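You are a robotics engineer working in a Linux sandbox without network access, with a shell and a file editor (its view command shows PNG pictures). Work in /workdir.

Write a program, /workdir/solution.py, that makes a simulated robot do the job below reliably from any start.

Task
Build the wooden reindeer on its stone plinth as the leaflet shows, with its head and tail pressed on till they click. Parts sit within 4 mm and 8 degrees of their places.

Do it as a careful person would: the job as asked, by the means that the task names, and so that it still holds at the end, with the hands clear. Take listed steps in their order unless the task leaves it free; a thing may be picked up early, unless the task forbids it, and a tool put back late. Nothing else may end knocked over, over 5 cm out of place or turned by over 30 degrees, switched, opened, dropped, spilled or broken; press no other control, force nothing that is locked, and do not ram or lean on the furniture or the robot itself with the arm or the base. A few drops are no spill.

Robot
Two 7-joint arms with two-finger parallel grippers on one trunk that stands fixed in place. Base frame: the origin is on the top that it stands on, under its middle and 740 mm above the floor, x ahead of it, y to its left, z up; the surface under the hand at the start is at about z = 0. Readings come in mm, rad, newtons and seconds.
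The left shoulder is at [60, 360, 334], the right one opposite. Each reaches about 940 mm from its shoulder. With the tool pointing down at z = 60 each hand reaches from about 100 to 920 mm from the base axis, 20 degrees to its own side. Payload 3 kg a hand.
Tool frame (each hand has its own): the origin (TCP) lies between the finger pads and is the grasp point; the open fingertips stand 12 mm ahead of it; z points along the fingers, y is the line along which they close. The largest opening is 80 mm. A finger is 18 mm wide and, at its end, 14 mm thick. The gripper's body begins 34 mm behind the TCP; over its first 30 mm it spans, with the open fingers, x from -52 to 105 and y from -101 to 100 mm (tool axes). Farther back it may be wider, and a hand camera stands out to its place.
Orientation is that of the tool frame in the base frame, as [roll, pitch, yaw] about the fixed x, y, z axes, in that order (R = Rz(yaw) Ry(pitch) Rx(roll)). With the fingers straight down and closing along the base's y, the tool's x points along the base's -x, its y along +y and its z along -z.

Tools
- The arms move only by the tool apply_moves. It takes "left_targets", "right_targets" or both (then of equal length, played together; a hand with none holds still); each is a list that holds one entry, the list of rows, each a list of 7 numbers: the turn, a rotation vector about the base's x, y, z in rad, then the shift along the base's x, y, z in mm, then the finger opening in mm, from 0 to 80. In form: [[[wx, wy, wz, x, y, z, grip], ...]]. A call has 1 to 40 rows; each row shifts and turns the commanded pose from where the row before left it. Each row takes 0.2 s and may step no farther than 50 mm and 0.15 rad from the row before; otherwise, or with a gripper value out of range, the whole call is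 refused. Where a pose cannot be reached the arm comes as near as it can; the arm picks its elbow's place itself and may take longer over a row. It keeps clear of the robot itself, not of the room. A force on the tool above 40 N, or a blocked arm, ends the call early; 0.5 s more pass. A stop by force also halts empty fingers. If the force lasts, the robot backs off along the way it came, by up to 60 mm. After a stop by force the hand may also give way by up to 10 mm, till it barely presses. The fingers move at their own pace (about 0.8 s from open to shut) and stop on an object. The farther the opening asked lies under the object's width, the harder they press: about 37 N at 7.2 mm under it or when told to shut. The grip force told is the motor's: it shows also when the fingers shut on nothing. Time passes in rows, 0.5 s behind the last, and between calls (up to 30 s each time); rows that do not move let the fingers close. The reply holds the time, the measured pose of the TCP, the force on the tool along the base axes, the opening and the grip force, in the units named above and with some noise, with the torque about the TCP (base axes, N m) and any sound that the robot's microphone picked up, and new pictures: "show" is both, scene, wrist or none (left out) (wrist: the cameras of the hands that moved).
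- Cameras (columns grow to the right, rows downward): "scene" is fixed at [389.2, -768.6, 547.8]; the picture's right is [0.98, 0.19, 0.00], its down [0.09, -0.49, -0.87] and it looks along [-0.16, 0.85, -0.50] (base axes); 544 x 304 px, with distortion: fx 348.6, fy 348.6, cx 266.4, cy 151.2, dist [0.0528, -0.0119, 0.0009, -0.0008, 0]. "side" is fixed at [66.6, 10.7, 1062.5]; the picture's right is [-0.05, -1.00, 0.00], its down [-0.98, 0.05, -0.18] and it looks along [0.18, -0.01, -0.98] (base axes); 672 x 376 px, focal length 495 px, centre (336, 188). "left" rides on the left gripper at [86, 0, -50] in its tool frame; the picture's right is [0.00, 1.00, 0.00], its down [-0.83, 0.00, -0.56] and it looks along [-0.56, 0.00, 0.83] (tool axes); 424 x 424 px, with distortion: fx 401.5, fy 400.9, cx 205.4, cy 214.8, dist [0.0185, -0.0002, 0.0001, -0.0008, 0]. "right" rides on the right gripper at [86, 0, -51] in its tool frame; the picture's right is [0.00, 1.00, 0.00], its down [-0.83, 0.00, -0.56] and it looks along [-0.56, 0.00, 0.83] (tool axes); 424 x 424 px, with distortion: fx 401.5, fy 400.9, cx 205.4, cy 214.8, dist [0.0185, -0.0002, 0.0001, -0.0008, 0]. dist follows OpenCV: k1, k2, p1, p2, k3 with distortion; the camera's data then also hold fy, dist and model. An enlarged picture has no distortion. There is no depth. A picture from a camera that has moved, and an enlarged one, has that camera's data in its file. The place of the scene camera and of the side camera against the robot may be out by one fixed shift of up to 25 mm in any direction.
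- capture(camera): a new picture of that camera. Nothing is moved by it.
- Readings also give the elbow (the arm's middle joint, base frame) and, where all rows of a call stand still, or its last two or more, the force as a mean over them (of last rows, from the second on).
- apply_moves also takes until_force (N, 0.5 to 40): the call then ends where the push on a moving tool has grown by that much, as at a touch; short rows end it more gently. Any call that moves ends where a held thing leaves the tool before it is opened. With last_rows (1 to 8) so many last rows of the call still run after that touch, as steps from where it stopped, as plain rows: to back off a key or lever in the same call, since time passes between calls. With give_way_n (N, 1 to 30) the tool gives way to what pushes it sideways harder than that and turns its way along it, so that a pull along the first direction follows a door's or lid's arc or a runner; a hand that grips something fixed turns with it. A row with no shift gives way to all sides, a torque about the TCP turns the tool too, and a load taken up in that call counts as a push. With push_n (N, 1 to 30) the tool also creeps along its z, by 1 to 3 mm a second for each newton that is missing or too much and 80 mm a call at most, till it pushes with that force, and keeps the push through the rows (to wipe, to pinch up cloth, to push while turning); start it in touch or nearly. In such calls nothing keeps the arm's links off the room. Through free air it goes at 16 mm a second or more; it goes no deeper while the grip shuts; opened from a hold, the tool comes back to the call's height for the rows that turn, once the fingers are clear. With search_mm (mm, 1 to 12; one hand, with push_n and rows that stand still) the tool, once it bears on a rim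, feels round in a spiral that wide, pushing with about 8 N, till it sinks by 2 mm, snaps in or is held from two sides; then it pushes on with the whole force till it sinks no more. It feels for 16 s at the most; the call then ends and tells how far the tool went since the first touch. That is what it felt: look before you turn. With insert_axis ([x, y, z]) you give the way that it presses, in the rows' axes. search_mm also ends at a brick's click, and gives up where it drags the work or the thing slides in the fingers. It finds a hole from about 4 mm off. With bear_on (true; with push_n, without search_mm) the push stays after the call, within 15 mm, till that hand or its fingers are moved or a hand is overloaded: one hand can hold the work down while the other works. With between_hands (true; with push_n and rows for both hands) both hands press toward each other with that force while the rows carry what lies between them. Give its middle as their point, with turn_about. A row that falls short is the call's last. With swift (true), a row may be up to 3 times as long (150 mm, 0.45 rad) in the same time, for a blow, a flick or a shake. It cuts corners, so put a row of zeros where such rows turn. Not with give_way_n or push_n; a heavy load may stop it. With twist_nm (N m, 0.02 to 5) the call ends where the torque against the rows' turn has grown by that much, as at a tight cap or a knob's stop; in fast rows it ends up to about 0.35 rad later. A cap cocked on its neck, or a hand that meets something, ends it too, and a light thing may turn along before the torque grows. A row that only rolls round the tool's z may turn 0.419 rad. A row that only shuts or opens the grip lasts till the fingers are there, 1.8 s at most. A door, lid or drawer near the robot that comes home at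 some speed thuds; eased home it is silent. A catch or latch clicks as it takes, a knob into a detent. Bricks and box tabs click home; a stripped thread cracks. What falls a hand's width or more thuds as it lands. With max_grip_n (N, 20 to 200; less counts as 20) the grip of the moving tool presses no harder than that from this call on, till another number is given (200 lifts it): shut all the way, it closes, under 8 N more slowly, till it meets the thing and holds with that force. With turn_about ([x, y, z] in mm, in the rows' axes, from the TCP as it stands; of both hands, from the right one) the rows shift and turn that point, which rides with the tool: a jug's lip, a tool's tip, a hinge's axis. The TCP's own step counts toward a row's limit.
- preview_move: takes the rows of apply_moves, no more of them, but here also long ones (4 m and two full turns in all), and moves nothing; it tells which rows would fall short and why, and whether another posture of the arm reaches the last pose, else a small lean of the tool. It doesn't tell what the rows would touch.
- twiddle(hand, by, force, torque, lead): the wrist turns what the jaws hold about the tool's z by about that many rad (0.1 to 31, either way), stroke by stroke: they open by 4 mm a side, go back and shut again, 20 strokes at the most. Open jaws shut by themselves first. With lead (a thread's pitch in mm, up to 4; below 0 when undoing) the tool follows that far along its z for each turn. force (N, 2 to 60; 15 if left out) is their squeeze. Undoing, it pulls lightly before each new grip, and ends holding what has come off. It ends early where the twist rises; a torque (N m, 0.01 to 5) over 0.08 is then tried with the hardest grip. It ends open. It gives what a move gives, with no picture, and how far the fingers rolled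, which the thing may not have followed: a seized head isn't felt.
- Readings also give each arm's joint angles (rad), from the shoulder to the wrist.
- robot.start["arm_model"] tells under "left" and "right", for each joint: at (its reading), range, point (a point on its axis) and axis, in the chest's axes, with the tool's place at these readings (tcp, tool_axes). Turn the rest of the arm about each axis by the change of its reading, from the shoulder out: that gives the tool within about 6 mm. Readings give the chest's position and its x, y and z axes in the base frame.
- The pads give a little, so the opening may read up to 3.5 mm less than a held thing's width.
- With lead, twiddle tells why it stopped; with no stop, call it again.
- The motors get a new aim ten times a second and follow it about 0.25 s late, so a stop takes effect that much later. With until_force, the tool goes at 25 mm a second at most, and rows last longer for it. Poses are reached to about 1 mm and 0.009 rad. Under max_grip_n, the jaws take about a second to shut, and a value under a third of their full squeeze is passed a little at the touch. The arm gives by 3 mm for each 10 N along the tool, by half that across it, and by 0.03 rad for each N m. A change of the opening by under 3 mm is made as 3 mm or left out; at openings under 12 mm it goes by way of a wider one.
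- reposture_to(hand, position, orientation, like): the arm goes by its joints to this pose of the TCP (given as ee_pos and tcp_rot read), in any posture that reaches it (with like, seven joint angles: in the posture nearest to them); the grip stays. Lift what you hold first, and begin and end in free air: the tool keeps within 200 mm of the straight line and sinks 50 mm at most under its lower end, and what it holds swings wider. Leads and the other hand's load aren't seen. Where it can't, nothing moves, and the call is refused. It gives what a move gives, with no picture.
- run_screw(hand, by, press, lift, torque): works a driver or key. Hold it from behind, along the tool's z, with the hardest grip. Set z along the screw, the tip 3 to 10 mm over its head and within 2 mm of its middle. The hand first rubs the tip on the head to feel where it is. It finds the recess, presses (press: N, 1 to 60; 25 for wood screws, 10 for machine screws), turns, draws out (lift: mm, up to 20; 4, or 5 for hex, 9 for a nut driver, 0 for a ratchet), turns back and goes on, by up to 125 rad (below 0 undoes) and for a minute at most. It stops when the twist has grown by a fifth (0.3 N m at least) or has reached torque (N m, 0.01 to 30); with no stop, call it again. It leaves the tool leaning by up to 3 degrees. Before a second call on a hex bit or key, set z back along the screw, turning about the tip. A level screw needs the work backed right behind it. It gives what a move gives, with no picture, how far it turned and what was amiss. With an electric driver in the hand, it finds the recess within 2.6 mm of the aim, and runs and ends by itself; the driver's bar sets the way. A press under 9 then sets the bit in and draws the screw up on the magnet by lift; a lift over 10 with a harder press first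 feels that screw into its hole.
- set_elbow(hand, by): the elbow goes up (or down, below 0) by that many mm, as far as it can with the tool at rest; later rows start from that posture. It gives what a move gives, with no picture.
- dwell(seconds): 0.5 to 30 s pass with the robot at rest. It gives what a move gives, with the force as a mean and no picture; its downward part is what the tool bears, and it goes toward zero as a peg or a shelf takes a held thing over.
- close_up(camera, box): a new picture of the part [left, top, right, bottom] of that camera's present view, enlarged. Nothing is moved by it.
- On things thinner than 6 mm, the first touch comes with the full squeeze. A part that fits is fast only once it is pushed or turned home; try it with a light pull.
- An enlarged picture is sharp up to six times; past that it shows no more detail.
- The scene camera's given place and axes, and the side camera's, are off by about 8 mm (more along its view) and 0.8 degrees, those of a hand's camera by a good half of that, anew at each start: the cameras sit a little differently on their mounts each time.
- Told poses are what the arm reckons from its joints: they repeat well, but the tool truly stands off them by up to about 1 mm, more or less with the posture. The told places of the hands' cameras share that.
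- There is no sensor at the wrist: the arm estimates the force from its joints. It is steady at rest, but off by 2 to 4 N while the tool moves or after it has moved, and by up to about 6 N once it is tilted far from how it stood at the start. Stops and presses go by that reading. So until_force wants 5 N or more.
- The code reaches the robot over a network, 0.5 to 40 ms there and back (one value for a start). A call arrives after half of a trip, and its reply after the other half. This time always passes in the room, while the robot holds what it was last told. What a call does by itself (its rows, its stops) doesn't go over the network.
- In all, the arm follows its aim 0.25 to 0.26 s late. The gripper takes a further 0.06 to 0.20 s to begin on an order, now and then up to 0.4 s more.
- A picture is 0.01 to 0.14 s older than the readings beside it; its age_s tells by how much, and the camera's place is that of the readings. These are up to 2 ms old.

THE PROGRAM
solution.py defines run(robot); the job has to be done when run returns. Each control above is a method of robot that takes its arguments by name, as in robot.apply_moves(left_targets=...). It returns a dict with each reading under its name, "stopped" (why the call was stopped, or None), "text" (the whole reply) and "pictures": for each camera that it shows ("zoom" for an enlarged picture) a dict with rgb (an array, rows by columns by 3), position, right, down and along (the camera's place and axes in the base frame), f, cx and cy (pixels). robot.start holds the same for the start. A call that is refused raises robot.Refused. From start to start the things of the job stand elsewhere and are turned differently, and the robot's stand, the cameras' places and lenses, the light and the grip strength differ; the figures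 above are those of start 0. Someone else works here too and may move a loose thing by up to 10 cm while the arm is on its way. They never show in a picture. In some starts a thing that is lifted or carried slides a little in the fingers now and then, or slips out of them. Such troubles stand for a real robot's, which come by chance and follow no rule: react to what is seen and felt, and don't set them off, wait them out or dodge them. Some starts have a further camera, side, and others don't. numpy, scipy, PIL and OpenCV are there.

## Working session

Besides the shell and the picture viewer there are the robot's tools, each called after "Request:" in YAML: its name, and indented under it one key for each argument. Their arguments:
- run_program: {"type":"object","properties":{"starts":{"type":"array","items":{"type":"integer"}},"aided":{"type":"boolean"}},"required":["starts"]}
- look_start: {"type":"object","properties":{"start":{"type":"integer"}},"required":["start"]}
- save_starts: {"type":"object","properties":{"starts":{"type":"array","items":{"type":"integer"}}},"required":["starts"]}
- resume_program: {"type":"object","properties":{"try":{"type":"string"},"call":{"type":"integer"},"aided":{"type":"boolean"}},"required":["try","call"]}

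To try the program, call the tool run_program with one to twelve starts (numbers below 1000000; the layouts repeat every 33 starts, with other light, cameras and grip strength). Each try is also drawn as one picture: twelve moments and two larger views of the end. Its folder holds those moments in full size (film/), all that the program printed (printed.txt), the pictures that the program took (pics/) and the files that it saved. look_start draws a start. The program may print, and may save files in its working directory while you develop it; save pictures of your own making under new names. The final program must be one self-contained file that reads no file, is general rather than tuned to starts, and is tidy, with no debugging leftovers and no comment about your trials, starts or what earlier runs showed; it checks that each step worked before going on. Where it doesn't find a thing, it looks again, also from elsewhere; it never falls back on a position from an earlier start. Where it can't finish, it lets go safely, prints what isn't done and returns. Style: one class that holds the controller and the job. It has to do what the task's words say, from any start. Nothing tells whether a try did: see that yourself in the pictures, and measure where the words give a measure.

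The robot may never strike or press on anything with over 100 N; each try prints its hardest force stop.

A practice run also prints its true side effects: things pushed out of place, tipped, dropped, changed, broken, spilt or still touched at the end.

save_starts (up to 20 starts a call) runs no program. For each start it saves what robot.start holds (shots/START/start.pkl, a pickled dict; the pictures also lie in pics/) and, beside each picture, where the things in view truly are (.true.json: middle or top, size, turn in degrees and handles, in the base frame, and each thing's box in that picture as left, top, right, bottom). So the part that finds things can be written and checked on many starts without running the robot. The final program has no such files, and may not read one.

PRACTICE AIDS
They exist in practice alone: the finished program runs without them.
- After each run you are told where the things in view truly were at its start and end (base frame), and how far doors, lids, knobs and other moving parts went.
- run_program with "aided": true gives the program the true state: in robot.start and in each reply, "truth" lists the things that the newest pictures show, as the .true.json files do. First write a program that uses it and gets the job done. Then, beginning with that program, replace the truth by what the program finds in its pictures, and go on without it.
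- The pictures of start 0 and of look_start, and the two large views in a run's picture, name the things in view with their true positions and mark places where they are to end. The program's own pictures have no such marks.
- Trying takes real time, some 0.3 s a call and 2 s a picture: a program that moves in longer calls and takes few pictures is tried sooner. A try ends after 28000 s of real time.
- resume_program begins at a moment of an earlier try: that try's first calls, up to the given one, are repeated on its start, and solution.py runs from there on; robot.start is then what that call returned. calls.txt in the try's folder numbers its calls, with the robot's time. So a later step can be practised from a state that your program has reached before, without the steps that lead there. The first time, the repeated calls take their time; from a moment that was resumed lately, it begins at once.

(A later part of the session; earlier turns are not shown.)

View /tmp/m.png

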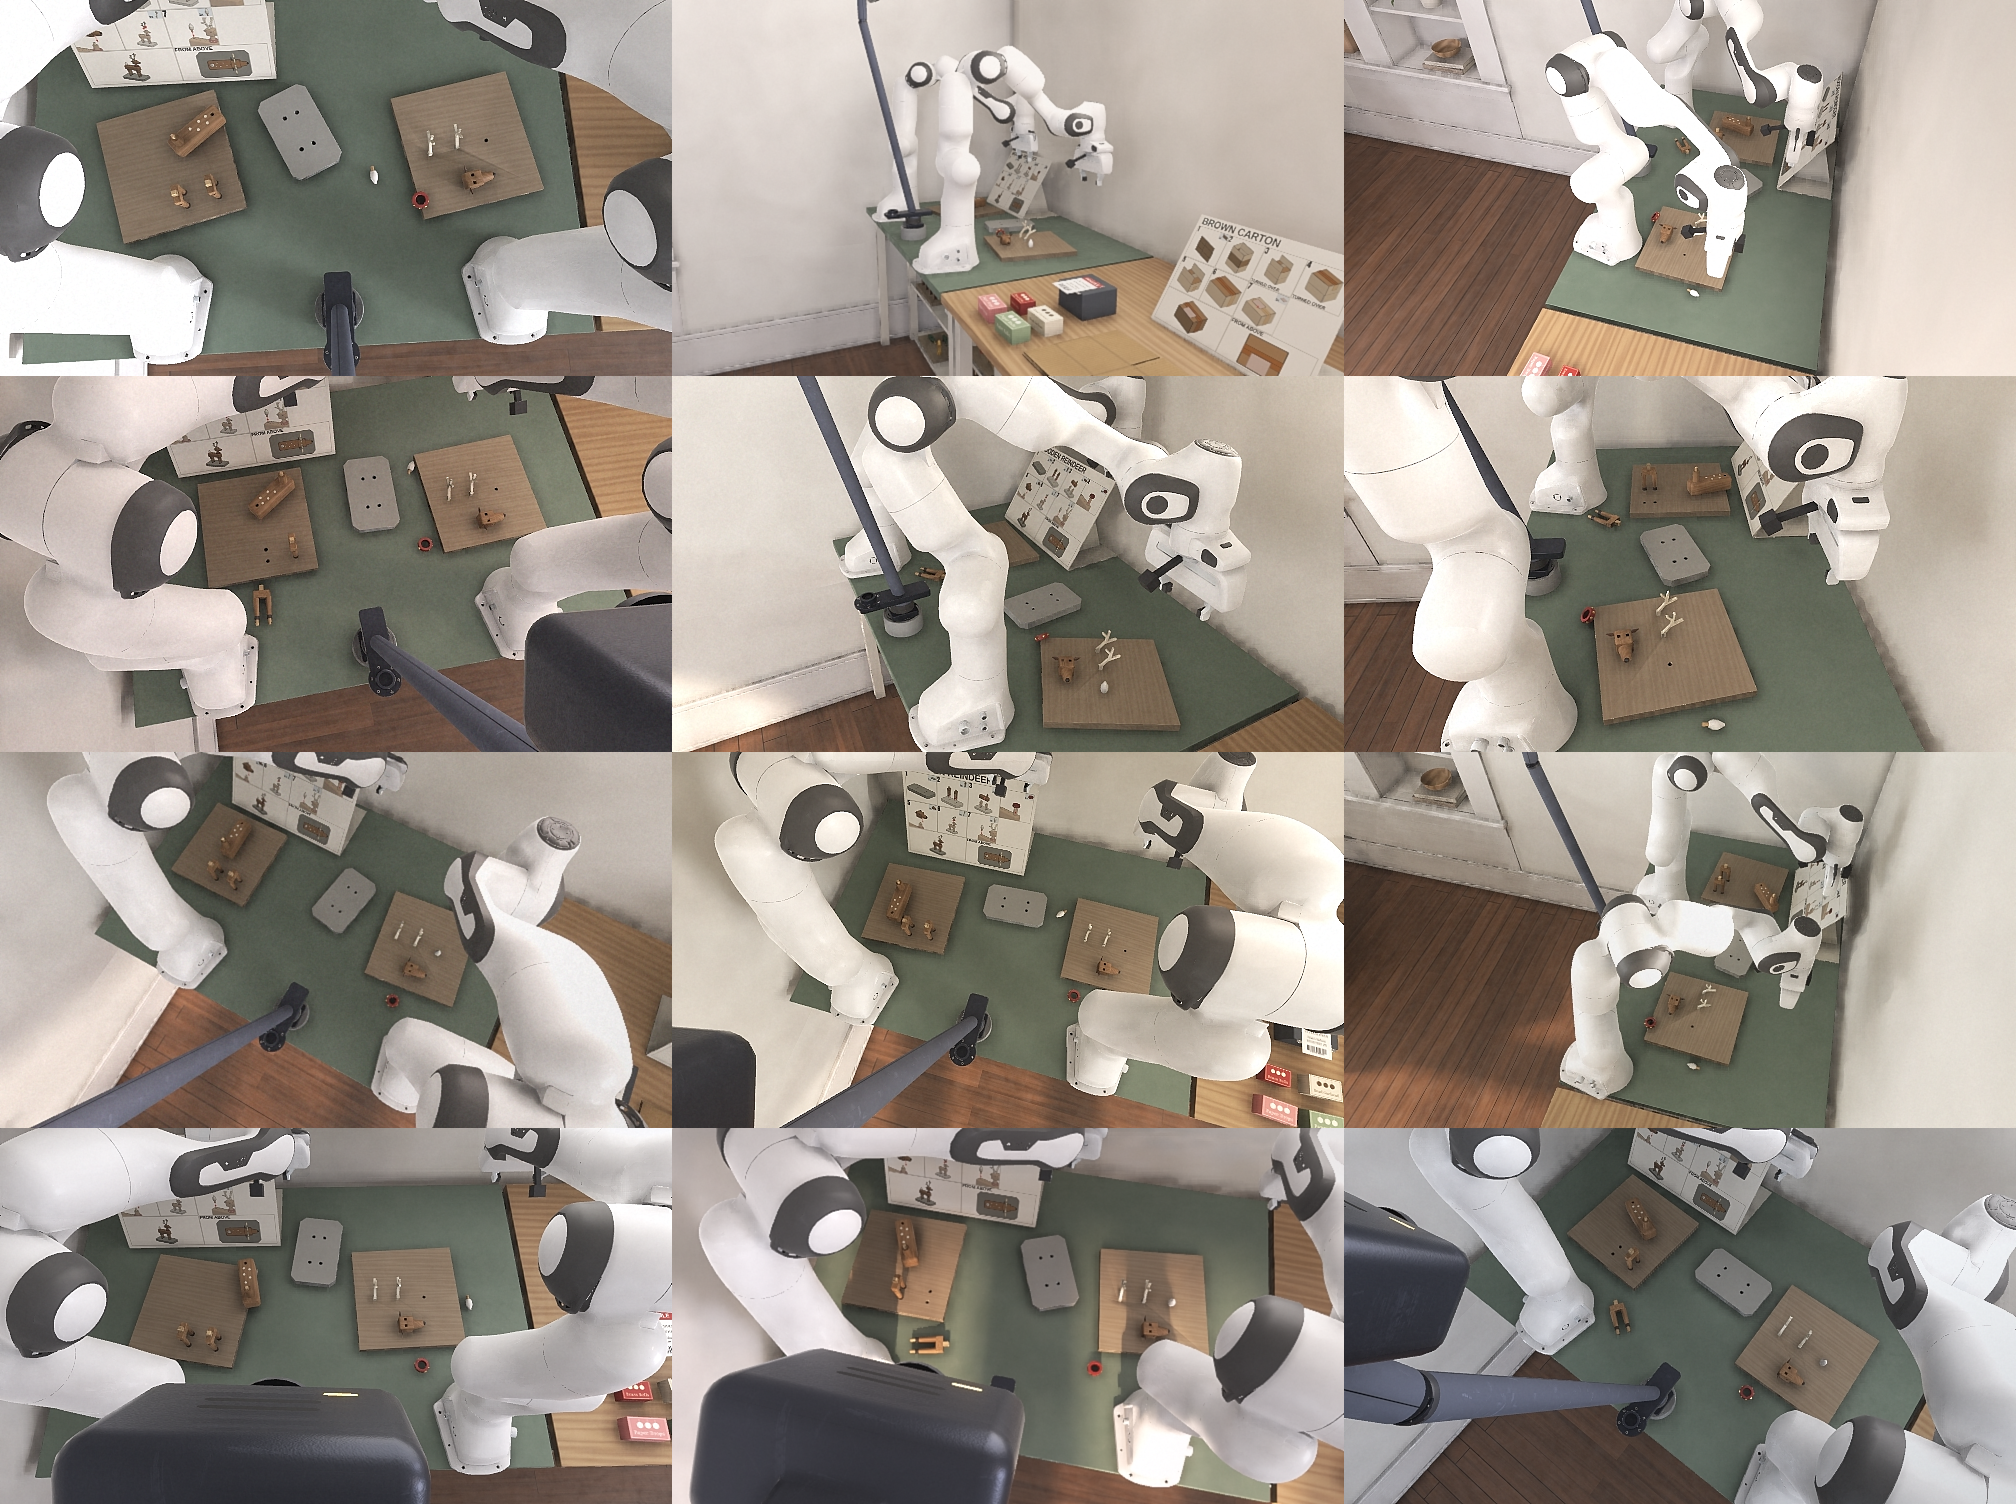

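```bash
mkdir -p /workdir/dev; cd /workdir; cat > dev/base.py <<'E'
import numpy as np, cv2, pickle, math
from scipy.spatial.transform import Rotation as Rot
def Rz(a): return Rot.from_euler('z',a).as_matrix()
def Ry(a): return Rot.from_euler('y',a).as_matrix()
def Rx(a): return Rot.from_euler('x',a).as_matrix()
DOWN=np.diag([-1.,1,-1])
class B:
    def __init__(s,robot):
        s.r=robot; s.last=robot.start; s.grip={h:s.last[h+'_finger_gap'] for h in('left','right')}; s.n=0
    def pose(s,h):
        return np.array(s.last[h+'_ee_pos'],float),Rot.from_euler('xyz',s.last[h+'_tcp_rot']).as_matrix()
    def rows(s,h,p,R,g=None,step=45,astep=0.14):
        p0,R0=s.pose(h); 
        if g is not None: s.grip[h]=g
        d=np.array(p,float)-p0; w=Rot.from_matrix(R@R0.T).as_rotvec()
        n=max(1,int(np.ceil(max(np.linalg.norm(d)/step,np.linalg.norm(w)/astep))))
        return [[*map(float,w/n),*map(float,d/n),float(s.grip[h])]]*n
    def go(s,h,p,R,g=None,step=45,astep=0.14,**k):
        rows=s.rows(h,p,R,g,step,astep)
        for i in range(0,len(rows),40):
            s.last=s.r.apply_moves(**{h+'_targets':[rows[i:i+40]]},**k)
        q,Q=s.pose(h)
        print('go',h,np.round(p,1),'err',np.round(q-p,2),np.round(Rot.from_matrix(Q@R.T).as_rotvec(),4),s.last['stopped'],'F',s.last[h+'_contact_force'],'t',s.last['time_s'],'J',s.last[h+'_joint angles'])
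        return s.last
    def save(s,name,rep):
        pickle.dump(rep,open(name+'.pkl','wb'))
        for c,p in rep['pictures'].items(): cv2.imwrite(f'{name}_{c}.png',p['rgb'][...,::-1])
    def look(s,h,target,yaw,dist,tilt=0.0):
        R=Rz(yaw)@Ry(tilt)@DOWN
        al=R@np.array([-.5616,0,.8274]); cam=np.array(target,float)-al*dist
        return s.go(h,cam-R@np.array([86,0,-50.]),R)
E
cat dev/base.py > solution.py; cat >> solution.py <<'E'
def run(robot):
    b=B(robot)
    b.go('left',[400,325,320],DOWN)
    b.look('left',[600,325,140],0,520,tilt=-0.5)
    r=robot.capture(camera='left'); print(r.keys()); print(r['text']); b.save('leaf',r)
    k=0
    for box in ([0,80,212,292],[212,80,424,292],[0,180,212,392],[212,180,424,392]):
        r=robot.close_up(camera='left',box=box); b.save(f'leafz{k}',r); k+=1
        print(r['text']); print({a:(v if a!='rgb' else v.shape) for a,v in r['pictures']['zoom'].items()})
    b.go('left',[400,325,320],DOWN)
    for name,h,t in (('body','left',[392,287,50]),('legs','left',[256,284,50]),('head','right',[257,-317,34]),('antl','right',[343,-240,50]),('collar','right',[217,-187,24]),('tail','right',[281,-92,8]),('plinth','right',[387,67,22])):
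        b.look(h,t,0,260 if name in('body','legs','antl','plinth') else 230)
        r=robot.close_up(camera=h,box=[106,106,318,318] if name not in ('plinth','legs') else [40,40,384,384]); b.save(name,r)
E
```

```text
(no output)
```

Request:
run_program:
  starts: [0]
  aided: true

```text
start 0: the program ran to its end; ended at 17 s after 22 calls; force stops 0; side effects: none; picture: runs/004_start0/film.png
truly, at the start (base frame, mm): stone plinth middle [387.0, 67.0, 11.0], turned -155.0 degrees; leg pair middle [265.0, 250.0, 53.0], turned -76.0 degrees; leg pair middle [248.0, 318.0, 53.0], turned -76.0 degrees; reindeer body middle [392.0, 287.0, 60.0], turned 129.0 degrees; red collar middle [217.0, -187.0, 24.0], turned 169.0 degrees; antler middle [338.0, -213.0, 44.0], turned -79.0 degrees; antler middle [349.0, -272.0, 44.0], turned -79.0 degrees; reindeer head middle [257.0, -317.0, 34.0], turned -79.0 degrees; white tail middle [281.0, -92.0, 8.0], turned -172.0 degrees; reindeer leaflet middle [615.0, 325.0, 133.0], turned -90.0 degrees; second reindeer parts board middle [340.0, -300.0, 13.0], turned -79.0 degrees; first reindeer parts board middle [326.0, 353.0, 9.0], turned -76.0 degrees
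truly, at the end (base frame, mm): stone plinth middle [387.0, 67.0, 11.0], turned -155.0 degrees; leg pair middle [265.0, 250.0, 53.0], turned -76.0 degrees; leg pair middle [248.0, 318.0, 53.0], turned -76.0 degrees; reindeer body middle [392.0, 287.0, 60.0], turned 129.0 degrees; red collar middle [217.0, -187.0, 24.0], turned 169.0 degrees; antler middle [338.0, -213.0, 44.0], turned -79.0 degrees; antler middle [349.0, -272.0, 44.0], turned -79.0 degrees; reindeer head middle [257.0, -317.0, 34.0], turned -79.0 degrees; white tail middle [281.0, -92.0, 8.0], turned -172.0 degrees; first reindeer parts board middle [326.0, 353.0, 9.0], turned -76.0 degrees; reindeer leaflet middle [615.0, 325.0, 133.0], turned -90.0 degrees; second reindeer parts board middle [340.0, -300.0, 13.0], turned -79.0 degrees
has an f, cx and cy of its own
{'position': array([178.4, 324.1, 376.1]), 'right': array([2.9e-03, 1.0e+00, 6.0e-04]), 'down': array([ 0.5637, -0.0021,  0.826 ]), 'along': array([ 0.826 , -0.0021, -0.5637]), 'f': 803.1, 'cx': 409.4, 'cy': 269.4, 'age_s': 0.042, 'rgb': (424, 424, 3)}
2.00 times; it has an f, cx and cy of its own
{'position': array([178.4, 324.1, 376.1]), 'right': array([2.9e-03, 1.0e+00, 6.0e-04]), 'down': array([ 0.5637, -0.002 ,  0.826 ]), 'along': array([ 0.826 , -0.0021, -0.5637]), 'f': 803.1, 'cx': -12.5, 'cy': 269.4, 'age_s': 0.019, 'rgb': (424, 424, 3)}
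2.00 times; it has an f, cx and cy of its own
{'position': array([178.4, 324.1, 376.1]), 'right': array([2.8e-03, 1.0e+00, 6.0e-04]), 'down': array([ 0.5638, -0.002 ,  0.826 ]), 'along': array([ 0.826 , -0.0021, -0.5638]), 'f': 804.0, 'cx': 409.7, 'cy': 69.8, 'age_s': 0.029, 'rgb': (424, 424, 3)}
2.00 times; it has an f, cx and cy of its own
{'position': array([178.4, 324.1, 376.1]), 'right': array([2.8e-03, 1.0e+00, 5.0e-04]), 'down': array([ 0.5638, -0.002 ,  0.8259]), 'along': array([ 0.8259, -0.0021, -0.5638]), 'f': 804.0, 'cx': -12.7, 'cy': 69.8, 'age_s': 0.016, 'rgb': (424, 424, 3)}
go left [400 325 320] err [0.2 0.9 0.2] [ 0.0016  0.009  -0.0036] None F [-0.4, 1.2, -0.3] t 5.0 J [-0.798, -0.915, 0.794, 2.658, 0.625, 1.29, -0.447]
go left [332.  287.  215.1] err [-0.28  0.4   0.18] [ 0.0016 -0.005  -0.0016] None F [0.6, 1.0, 0.2] t 6.0 J [-0.532, -1.031, 0.958, 2.972, 0.887, 1.127, -0.382]
go left [196.  284.  215.1] err [ 9.522e+01  1.400e+00 -2.000e-02] [ 0.0016 -0.007   0.0076] None F [0.6, 2.2, 0.1] t 7.4 J [-0.635, -1.616, 1.147, 3.032, 1.155, 1.655, -0.529]
go right [ 213.8 -317.   174.3] err [90.17 13.3  24.2 ] [-0.0016  0.     -0.0004] None F [-0.8, -0.2, -0.4] t 10.5 J [-0.702, -1.494, 1.194, 3.033, 1.187, 1.532, -0.6]
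go right [ 283.  -240.   215.1] err [-0.38  0.5   0.38] [-0.0016  0.     -0.0004] None F [-0.1, -1.1, 0.2] t 11.4 J [-0.435, -1.468, 1.115, 3.009, 1.105, 1.525, -0.316]
go right [ 173.8 -187.   164.3] err [ 89.87 -42.9   41.8 ] [-0.0004 -0.      0.0016] None F [0.4, 0.0, 0.5] t 12.4 J [-0.421, -1.724, 1.216, 3.033, 1.234, 1.761, -0.319]
go right [237.8 -92.  148.3] err [-0.03  0.6   0.5 ] [-0.0036  0.002   0.0006] None F [1.1, -0.7, 0.1] t 13.8 J [-0.227, -1.414, 1.477, 2.834, 1.429, 1.45, 0.082]
go right [327.   67.  187.1] err [ 0.32  0.1  -0.32] [ 0.0004  0.004  -0.0004] None F [0.1, 0.7, 0.6] t 17.4 J [0.171, 0.138, 0.836, 2.37, -0.157, 0.688, 1.124]
```

```bash
cd /workdir; ls runs/004_start0 runs/004_start0/*/ | head -80; cat runs/004_start0/calls.txt | cut -c1-200 | head -30; head -c 2500 runs/004_start0/printed.txt
```

```text
runs/004_start0:
antl.pkl
antl_zoom.png
body.pkl
body_zoom.png
calls.txt
collar.pkl
collar_zoom.png
film
film.png
head.pkl
head_zoom.png
leaf.pkl
leaf_left.png
leafz0.pkl
leafz0_zoom.png
leafz1.pkl
leafz1_zoom.png
leafz2.pkl
leafz2_zoom.png
leafz3.pkl
leafz3_zoom.png
legs.pkl
legs_zoom.png
pics
plinth.pkl
plinth_zoom.png
printed.txt
solution.py
tail.pkl
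tail_zoom.png

runs/004_start0/film/:
00_0s.png
01_0s.png
02_6s.png
03_6s.png
04_6s.png
05_11s.png
06_11s.png
07_17s.png
08_17s.png
09_17s.png
10_17s.png
11_17s.png

runs/004_start0/pics/:
000_left.json
000_left.png
000_right.json
000_right.png
000_scene.json
000_scene.png
000_side.json
000_side.png
003_left.json
003_left.png
004_zoom.json
004_zoom.png
005_zoom.json
005_zoom.png
006_zoom.json
006_zoom.png
007_zoom.json
007_zoom.png
011_zoom.json
011_zoom.png
013_zoom.json
013_zoom.png
015_zoom.json
015_zoom.png
018_zoom.json
018_zoom.png
020_zoom.json
020_zoom.png
022_zoom.json
022_zoom.png
025_zoom.json
025_zoom.png
1 1.7 s apply_moves
2 3.8 s apply_moves
3 3.8 s capture
4 3.8 s close_up
5 3.8 s close_up
6 3.8 s close_up
7 3.8 s close_up
8 5.0 s apply_moves
9 6.0 s apply_moves
10 6.1 s close_up
11 7.4 s apply_moves
12 7.4 s close_up
13 10.5 s apply_moves
14 10.5 s close_up
15 11.4 s apply_moves
16 11.4 s close_up
17 12.4 s apply_moves
18 12.4 s close_up
19 13.8 s apply_moves
20 13.8 s close_up
21 17.4 s apply_moves
22 17.4 s close_up
go left [400 325 320] err [-0.3 -0.3  0.5] [-0.0026 -0.003   0.0016] None F [0.9, 0.6, 0.3] t 1.7 J [0.084, -0.648, 0.019, 2.71, 0.014, 1.075, 0.094]
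go left [236.9 325.  374.9] err [ 39.91  -0.5  -12.82] [-0.0003  0.125  -0.0018] None F [1.3, 0.2, 0.7] t 3.8 J [-0.461, -1.726, 0.461, 3.033, 0.618, 1.477, -0.401]
dict_keys(['stopped', 'text', 'taken', 'truth', 'pictures'])
taken
2.00 times; it has an f, cx and cy of its own
{'position': array([178.4, 324.1, 376.1]), 'right': array([2.9e-03, 1.0e+00, 6.0e-04]), 'down': array([ 0.5637, -0.0021,  0.826 ]), 'along': array([ 0.826 , -0.0021, -0.5637]), 'f': 803.1, 'cx': 409.4, 'cy': 269.4, 'age_s': 0.042, 'rgb': (424, 424, 3)}
2.00 times; it has an f, cx and cy of its own
{'position': array([178.4, 324.1, 376.1]), 'right': array([2.9e-03, 1.0e+00, 6.0e-04]), 'down': array([ 0.5637, -0.002 ,  0.826 ]), 'along': array([ 0.826 , -0.0021, -0.5637]), 'f': 803.1, 'cx': -12.5, 'cy': 269.4, 'age_s': 0.019, 'rgb': (424, 424, 3)}
2.00 times; it has an f, cx and cy of its own
{'position': array([178.4, 324.1, 376.1]), 'right': array([2.8e-03, 1.0e+00, 6.0e-04]), 'down': array([ 0.5638, -0.002 ,  0.826 ]), 'along': array([ 0.826 , -0.0021, -0.5638]), 'f': 804.0, 'cx': 409.7, 'cy': 69.8, 'age_s': 0.029, 'rgb': (424, 424, 3)}
2.00 times; it has an f, cx and cy of its own
{'position': array([178.4, 324.1, 376.1]), 'right': array([2.8e-03, 1.0e+00, 5.0e-04]), 'down': array([ 0.5638, -0.002 ,  0.8259]), 'along': array([ 0.8259, -0.0021, -0.5638]), 'f': 804.0, 'cx': -12.7, 'cy': 69.8, 'age_s': 0.016, 'rgb': (424, 424, 3)}
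go left [400 325 320] err [0.2 0.9 0.2] [ 0.0016  0.009  -0.0036] None F [-0.4, 1.2, -0.3] t 5.0 J [-0.798, -0.915, 0.794, 2.658, 0.625, 1.29, -0.447]
go left [332.  287.  215.1] err [-0.28  0.4   0.18] [ 0.0016 -0.005  -0.0016] None F [0.6, 1.0, 0.2] t 6.0 J [-0.532, -1.031, 0.958, 2.972, 0.887, 1.127, -0.382]
go left [196.  284.  215.1] err [ 9.522e+01  1.400e+00 -2.000e-02] [ 0.0016 -0.007   0.0076] None F [0.6, 2.2, 0.1] t 7.4 J [-0.635, -1.616, 1.147, 3.032, 1.155, 1.655, -0.529]
go right [ 213.8 -317.   174.3] err [90.17 13.3  24.2 ] [-0.0016  0.     -0.0004] None F [-0.8, -0.2, -0.4] t 10.5 J [-0.702, -1.494, 1.194, 3.033, 1.187, 1.532, -0.6]
go right [ 283.  -240.   215.1] err [-0.38  0.5   0.38] [-0.0016  0.     -0.0004] None F [-0.1, -1.1, 0.2] t 11.4 J [-0.435, -1.468, 1.115, 3.009, 1.105, 1.525, -0.316]
go right [ 173.8 -187.   164.3] err [ 89.87 -42.9   41.8 ] [-0.0004 -0.      0.0016] None F [0.4,
```

```bash
cd /workdir; cat > dev/mont.py <<'E'
import sys,cv2,numpy as np
def mont(files,cols,out='/tmp/m.png',scale=1.0,rot=False):
    ims=[cv2.imread(f) if isinstance(f,str) else f for f in files]
    if rot: ims=[i[::-1,::-1] for i in ims]
    if scale!=1: ims=[cv2.resize(i,None,fx=scale,fy=scale,interpolation=cv2.INTER_CUBIC if scale>1 else cv2.INTER_AREA) for i in ims]
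    h=max(i.shape[0] for i in ims); w=max(i.shape[1] for i in ims)
    rows=(len(ims)+cols-1)//cols
    W=np.zeros((rows*h,cols*w,3),np.uint8)
    for k,i in enumerate(ims): W[(k//cols)*h:(k//cols)*h+i.shape[0],(k%cols)*w:(k%cols)*w+i.shape[1]]=i
    cv2.imwrite(out,W)
if __name__=='__main__':
    a=sys.argv[1:]; out=a[0]; cols=int(a[1]); sc=float(a[2]); mont(a[3:],cols,out,abs(sc),sc<0)
E
cd runs/004_start0; python3 ../../dev/mont.py /tmp/m.png 2 -1.5 leafz3_zoom.png leafz2_zoom.png leafz1_zoom.png leafz0_zoom.png; python3 ../../dev/mont.py /tmp/m2.png 4 1 body_zoom.png legs_zoom.png head_zoom.png antl_zoom.png collar_zoom.png tail_zoom.png plinth_zoom.png leaf_left.png
```

```text
(no output)
```

View /tmp/m.png

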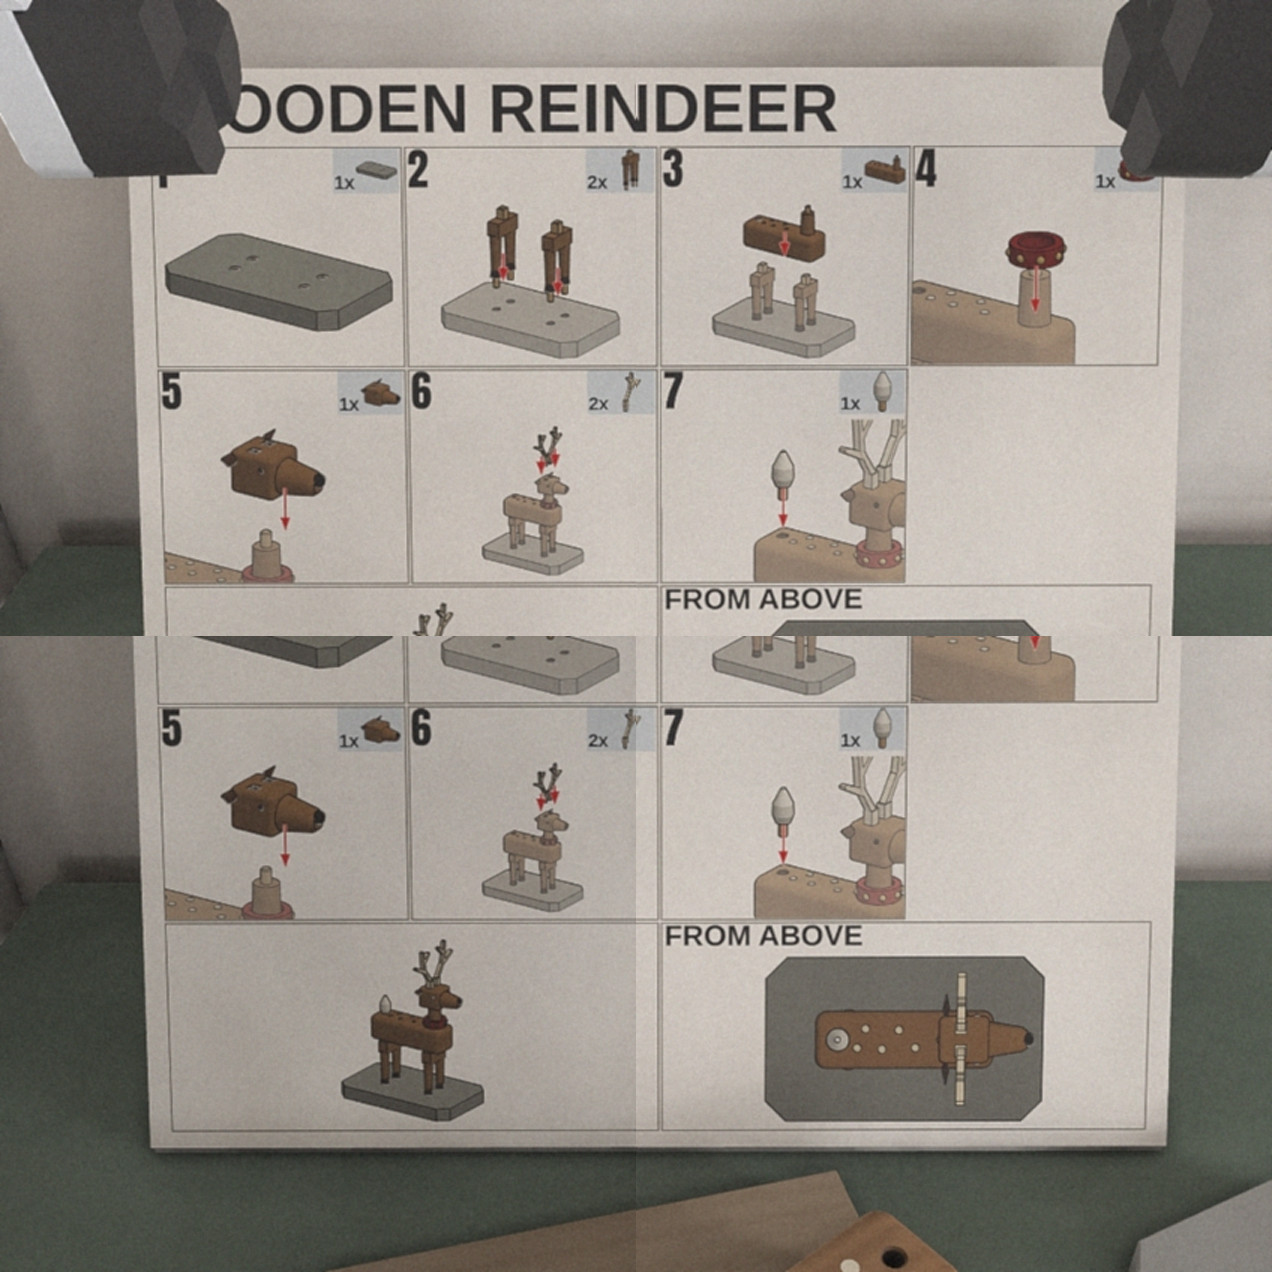

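View /tmp/m2.png

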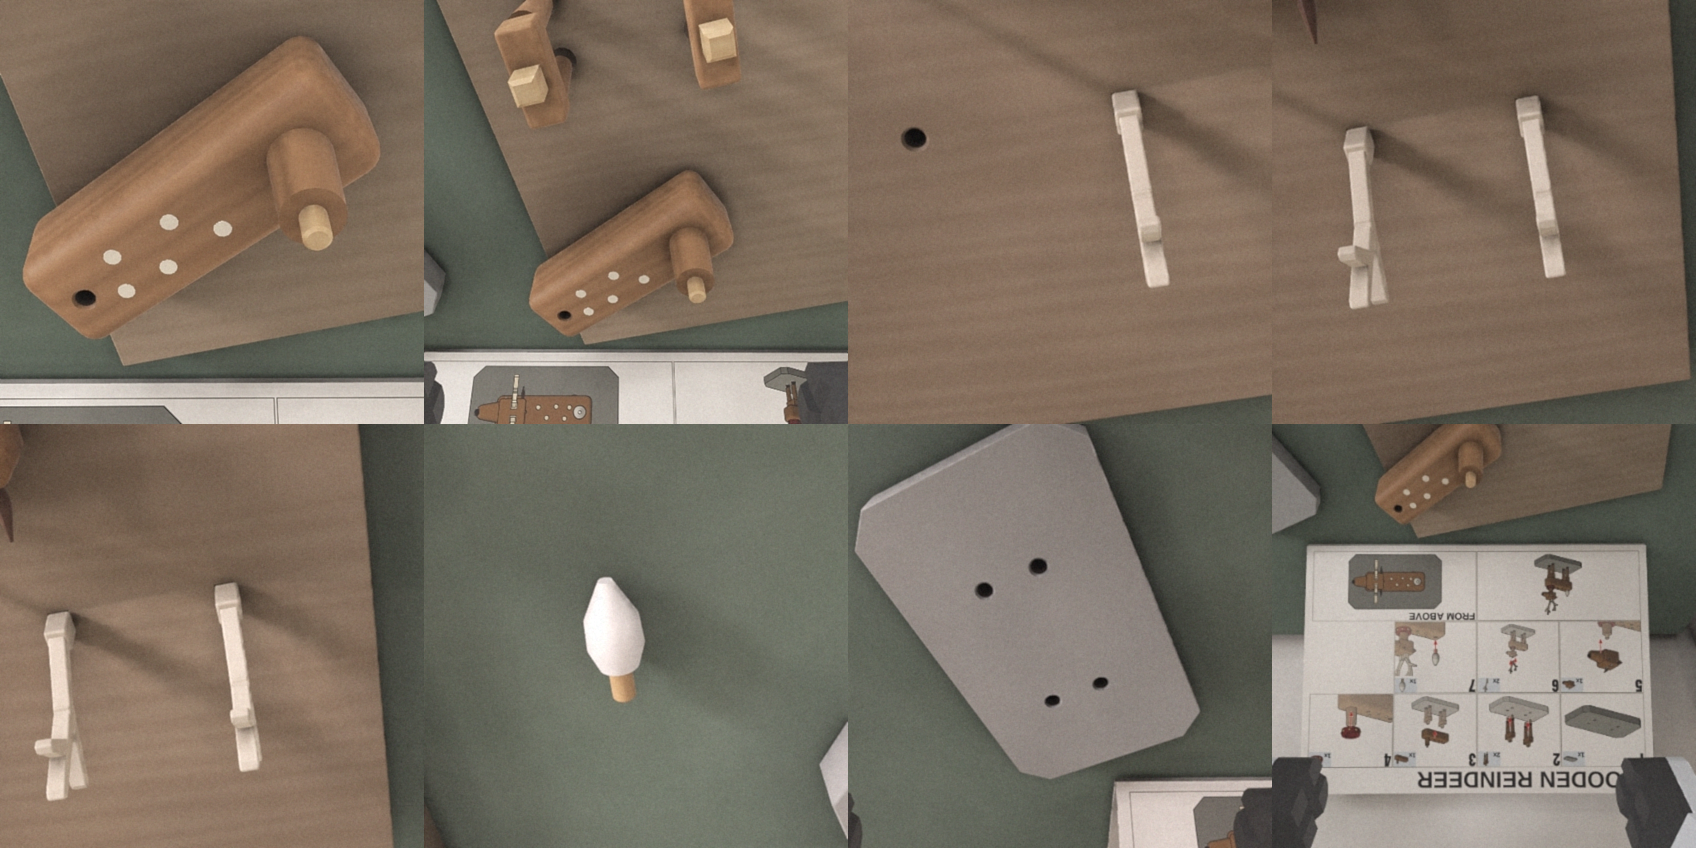

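```bash
cd /workdir; python3 - <<'E'
import pickle,numpy as np
d=pickle.load(open('runs/004_start0/body.pkl','rb'))
print(d['truth'])
for s in (0,1,2,5,19,29):
    d=pickle.load(open(f'shots/{s}/start.pkl','rb'))
    for h in ('left','right'):
        p=d['pictures'][h]
        from scipy.spatial.transform import Rotation as Rot
        R=Rot.from_euler('xyz',d[h+'_tcp_rot']).as_matrix()
        print(s,h,(R.T@(p['position']-d[h+'_ee_pos'])).round(1),(R.T@p['along']).round(4),p['f'],p['cx'],p['cy'],p['rgb'].shape,p.get('dist'),p.get('model'), d['arm_model'][h]['point'][0], d['chest position'])
E
python3 dev/mont.py /tmp/m.png 5 0.7 $(for s in $(seq 12 32); do echo shots/$s/pics/000_scene.png; done) shots/2/pics/000_scene.png shots/5/pics/000_scene.png shots/8/pics/000_scene.png shots/1/pics/000_scene.png
```

```text
[{'name': 'stone plinth', 'centre': [387.0, 67.0, 11.0], 'size': [200.0, 120.0, 22.0], 'yaw': -155.0, 'tilt': 0, 'foot_top_z': [0.0, 22.0]}, {'name': 'leg pair', 'centre': [265.0, 250.0, 53.0], 'size': [16.0, 44.0, 98.0], 'yaw': -76.0, 'tilt': 0, 'foot_top_z': [4.0, 102.0]}, {'name': 'leg pair', 'centre': [248.0, 318.0, 53.0], 'size': [16.0, 44.0, 98.0], 'yaw': -76.0, 'tilt': 0, 'foot_top_z': [4.0, 102.0]}, {'name': 'reindeer body', 'centre': [392.0, 287.0, 60.0], 'size': [128.0, 42.0, 83.0], 'yaw': 129.0, 'tilt': 0, 'foot_top_z': [18.0, 101.0]}, {'name': 'red collar', 'centre': [217.0, -187.0, 24.0], 'size': [35.0, 35.0, 12.0], 'yaw': 169.0, 'tilt': 0, 'foot_top_z': [18.0, 30.0]}, {'name': 'antler', 'centre': [338.0, -213.0, 44.0], 'size': [8.0, 44.0, 78.0], 'yaw': -79.0, 'tilt': 3, 'foot_top_z': [4.0, 84.0]}, {'name': 'antler', 'centre': [349.0, -272.0, 44.0], 'size': [8.0, 44.0, 78.0], 'yaw': -79.0, 'tilt': 3, 'foot_top_z': [4.0, 84.0]}, {'name': 'reindeer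 head', 'centre': [257.0, -317.0, 34.0], 'size': [69.0, 66.0, 32.0], 'yaw': -79.0, 'tilt': 0, 'foot_top_z': [18.0, 50.0]}, {'name': 'white tail', 'centre': [281.0, -92.0, 8.0], 'size': [17.0, 17.0, 40.0], 'yaw': -172.0, 'tilt': 93, 'foot_top_z': [-1.0, 18.0]}, {'name': 'first reindeer parts board', 'centre': [326.0, 353.0, 9.0], 'size': [270.0, 280.0, 18.0], 'yaw': -76.0, 'tilt': 0, 'foot_top_z': [0.0, 18.0]}, {'name': 'reindeer leaflet', 'centre': [615.0, 325.0, 133.0], 'size': [420.0, 193.0, 265.0], 'yaw': -90.0, 'tilt': 0, 'foot_top_z': [0.0, 265.0]}, {'name': 'second reindeer parts board', 'centre': [340.0, -300.0, 13.0], 'size': [270.0, 280.0, 26.0], 'yaw': -79.0, 'tilt': 0, 'foot_top_z': [0.0, 26.0]}]
0 left [ 86.4  -1.1 -49.3] [-5.616e-01 -1.000e-04  8.274e-01] 401.5 205.4 214.8 (424, 424, 3) [ 0.0185 -0.0002  0.0001 -0.0008  0.    ] radial [60.0, 360.0, 0.0] [0.1, 0.2, 334.0]
0 right [ 87.7   0.2 -51.1] [-5.611e-01  2.000e-04  8.277e-01] 401.5 205.4 214.8 (424, 424, 3) [ 0.0185 -0.0002  0.0001 -0.0008  0.    ] radial [60.0, -360.0, 0.0] [0.1, 0.2, 334.0]
1 left [ 86.2  -0.7 -49.3] [-0.5634  0.0018  0.8261] 401.5 205.4 214.8 (424, 424, 3) [ 0.0185 -0.0002  0.0001 -0.0008  0.    ] radial [60.0, 360.0, 0.0] [-0.0, -0.0, 334.0]
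1 right [ 87.5   0.6 -50.9] [-0.5643  0.0024  0.8256] 401.5 205.4 214.8 (424, 424, 3) [ 0.0185 -0.0002  0.0001 -0.0008  0.    ] radial [60.0, -360.0, 0.0] [-0.0, -0.0, 334.0]
2 left [ 86.2  -0.6 -49.4] [-5.625e-01 -3.000e-04  8.268e-01] 401.5 205.4 214.8 (424, 424, 3) [ 0.0185 -0.0002  0.0001 -0.0008  0.    ] radial [60.0, 360.0, 0.0] [0.1, -0.1, 334.0]
2 right [ 87.8   0.4 -51. ] [-0.5622  0.0009  0.827 ] 401.5 205.4 214.8 (424, 424, 3) [ 0.0185 -0.0002  0.0001 -0.0008  0.    ] radial [60.0, -360.0, 0.0] [0.1, -0.1, 334.0]
5 left [ 86.3  -0.6 -49. ] [-5.633e-01  3.000e-04  8.262e-01] 401.5 205.4 214.8 (424, 424, 3) [ 0.0185 -0.0002  0.0001 -0.0008  0.    ] radial [60.0, 360.0, 0.0] [0.1, -0.0, 333.9]
5 right [ 87.8   0.3 -51.1] [-0.5626  0.0014  0.8268] 401.5 205.4 214.8 (424, 424, 3) [ 0.0185 -0.0002  0.0001 -0.0008  0.    ] radial [60.0, -360.0, 0.0] [0.1, -0.0, 333.9]
19 left [ 86.4  -0.8 -49.4] [-0.5611  0.0012  0.8278] 401.5 205.4 214.8 (424, 424, 3) [ 0.0185 -0.0002  0.0001 -0.0008  0.    ] radial [60.0, 360.0, 0.0] [0.1, 0.1, 334.0]
19 right [ 87.7   0.7 -50.9] [-0.5617  0.      0.8273] 401.5 205.4 214.8 (424, 424, 3) [ 0.0185 -0.0002  0.0001 -0.0008  0.    ] radial [60.0, -360.0, 0.0] [0.1, 0.1, 334.0]
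29 left [ 86.3  -0.9 -48.9] [-5.626e-01  3.000e-04  8.267e-01] 401.5 205.4 214.8 (424, 424, 3) [ 0.0185 -0.0002  0.0001 -0.0008  0.    ] radial [60.0, 360.0, 0.0] [0.1, 0.1, 334.1]
29 right [ 87.6   0.6 -50.9] [-0.5624 -0.0016  0.8269] 401.5 205.4 214.8 (424, 424, 3) [ 0.0185 -0.0002  0.0001 -0.0008  0.    ] radial [60.0, -360.0, 0.0] [0.1, 0.1, 334.1]
```

View /tmp/m.png

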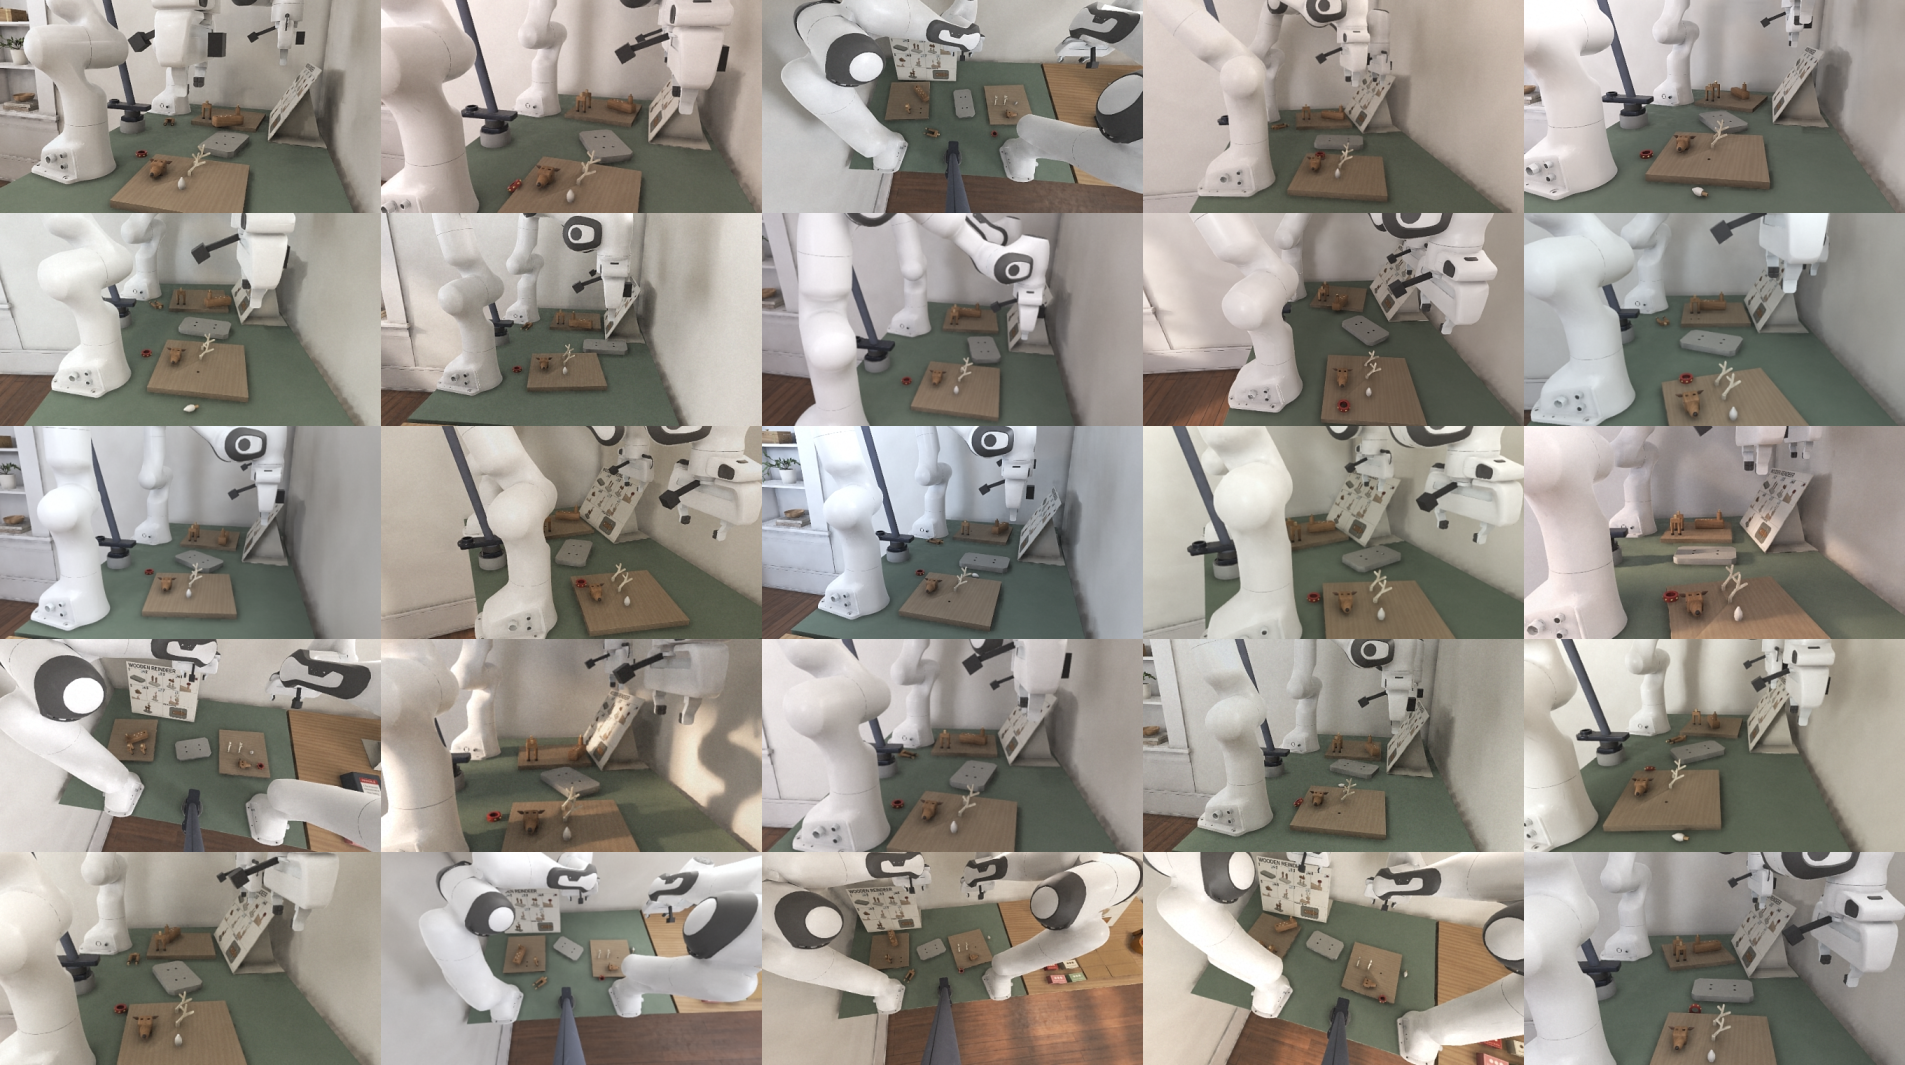

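View /workdir/runs/004_start0/film.png

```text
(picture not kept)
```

```bash
cd /workdir; cat > dev/kin0.py <<'E'
import numpy as np, cv2
def rot(v): return cv2.Rodrigues(np.asarray(v,float))[0]
def rvec(R):
    from scipy.spatial.transform import Rotation as Rot
    return Rot.from_matrix(R).as_rotvec()
class Arm:
    def __init__(s,m,chest):
        s.at=np.array(m['at']); s.lo,s.hi=np.array(m['range']).T
        s.pt=np.array(m['point'])+chest; s.ax=np.array(m['axis']); s.ax/=np.linalg.norm(s.ax,axis=1)[:,None]
        s.tcp=np.array(m['tcp'])+chest; u,_,v=np.linalg.svd(np.array(m['tool_axes']).T); s.R=u@v
    def fk(s,q):
        R=np.eye(3); t=np.zeros(3); P=np.empty((7,3)); A=np.empty((7,3))
        for i in range(7):
            P[i]=R@s.pt[i]+t; A[i]=R@s.ax[i]
            R=R@rot(s.ax[i]*(q[i]-s.at[i])); t=P[i]-R@s.pt[i]
        return R@s.tcp+t,R@s.R,P,A
    def ik(s,p,R,q0,pref=None,margin=0.08,it=60):
        q=np.array(q0,float); lo=s.lo+margin; hi=s.hi-margin
        for k in range(it):
            x,Q,P,A=s.fk(q)
            e=np.r_[(p-x)/300,rvec(R@Q.T)]
            J=np.vstack([np.cross(A,x-P).T/300,A.T])
            n=np.linalg.norm(e)
            if n<1e-3 and k>8: return q
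            if n>0.4: e*=0.4/n
            free=np.ones(7)
            for _ in range(2):
                Jf=J*free; Ji=Jf.T@np.linalg.inv(Jf@Jf.T+1e-3*np.eye(6))
                d=Ji@e
                if pref is not None and k<it-15 and k<14: d+=(np.eye(7)-Ji@Jf)@((pref-q)*free)*0.3
                bad=((q+d<lo)&(d<0))|((q+d>hi)&(d>0))
                if not bad.any(): break
                free=free*~(bad&((q<=lo+1e-6)|(q>=hi-1e-6)))
            q=np.clip(q+d,lo,hi)
        return None
E
cd dev; python3 - <<'E'
import pickle,numpy as np,time
from kin0 import *
np.set_printoptions(precision=3,suppress=True,linewidth=150)
d=pickle.load(open('../shots/0/start.pkl','rb'))
arms={h:Arm(d['arm_model'][h],np.array(d['chest position'])) for h in ('left','right')}
for h,q,p in (('left',[-0.532, -1.031, 0.958, 2.972, 0.887, 1.127, -0.382],[332,287,215]),('right',[-0.227, -1.414, 1.477, 2.834, 1.429, 1.45, 0.082],[237.8,-92,148.3]),('right',[0.171, 0.138, 0.836, 2.37, -0.157, 0.688, 1.124],[327,67,187])):
    x,R,P,A=arms[h].fk(q); print(x-p,R.round(3).tolist(),P[3])
D=np.diag([-1.,1,-1])
a=arms['left']
pref=np.array([0,-0.3,0,2.4,0,0.9,0])
print(a.fk(np.zeros(7))[2],a.fk(np.zeros(7))[3],a.fk(np.zeros(7))[0])
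for z in (10,60,100,150,200,250,300,350):
    out=[]
    for r in range(120,400,10):
        p=np.array([60+r,360,z]); 
        q=a.ik(p,D,pref,pref,margin=0.05)
        if q is not None: out.append((r,q)); break
    print(z,out)
E
```

```text
[0.158 0.298 0.425] [[-1.0, 0.003, 0.006], [0.003, 1.0, 0.002], [-0.006, 0.002, -1.0]] [-118.313  176.934  537.126]
[0.149 1.007 0.438] [[-1.0, -0.0, 0.0], [-0.0, 1.0, -0.005], [-0.0, -0.005, -1.0]] [-224.448 -209.845  390.969]
[-0.273  0.258 -0.611] [[-1.0, -0.0, -0.004], [-0.0, 1.0, -0.001], [0.004, -0.001, -1.0]] [ 146.479 -282.788  639.466]
[[  60.1    360.2    334.   ]
 [  60.1    360.2    334.   ]
 [  60.09   360.233  650.045]
 [ 142.601  360.22   650.034]
 [  60.074  360.258 1034.027]
 [  60.074  360.258 1034.027]
 [ -27.836  360.241 1141.073]] [[ 0.  0. -1.]
 [ 0.  1.  0.]
 [ 0.  0. -1.]
 [ 0.  1. -0.]
 [-0. -0. -1.]
 [-0.  1. -0.]
 [-0.  0. -1.]] [ -27.899  360.24  1241.073]
10 [(120, array([ 0.499,  0.32 , -0.19 ,  2.987,  2.784,  0.17 , -2.47 ]))]
60 [(140, array([-0.183,  0.08 ,  0.399,  2.987,  2.772, -0.087, -2.559]))]
100 [(150, array([-2.086,  0.156,  2.296,  2.987,  2.714, -0.284, -2.512]))]
150 [(190, array([ 1.032, -0.305, -0.842,  2.869,  2.679, -0.526, -2.52 ]))]
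200 [(270, array([-0.927, -1.277,  1.148,  2.987,  1.11 ,  1.344, -0.782]))]
250 [(240, array([-0.971, -1.591,  0.992,  2.987,  1.   ,  1.675, -0.841]))]
300 [(200, array([-0.868, -1.624,  0.701,  2.987,  0.712,  1.742, -0.767]))]
350 [(130, array([-0.281, -1.633,  0.153,  2.987,  0.157,  1.786, -0.257]))]
```

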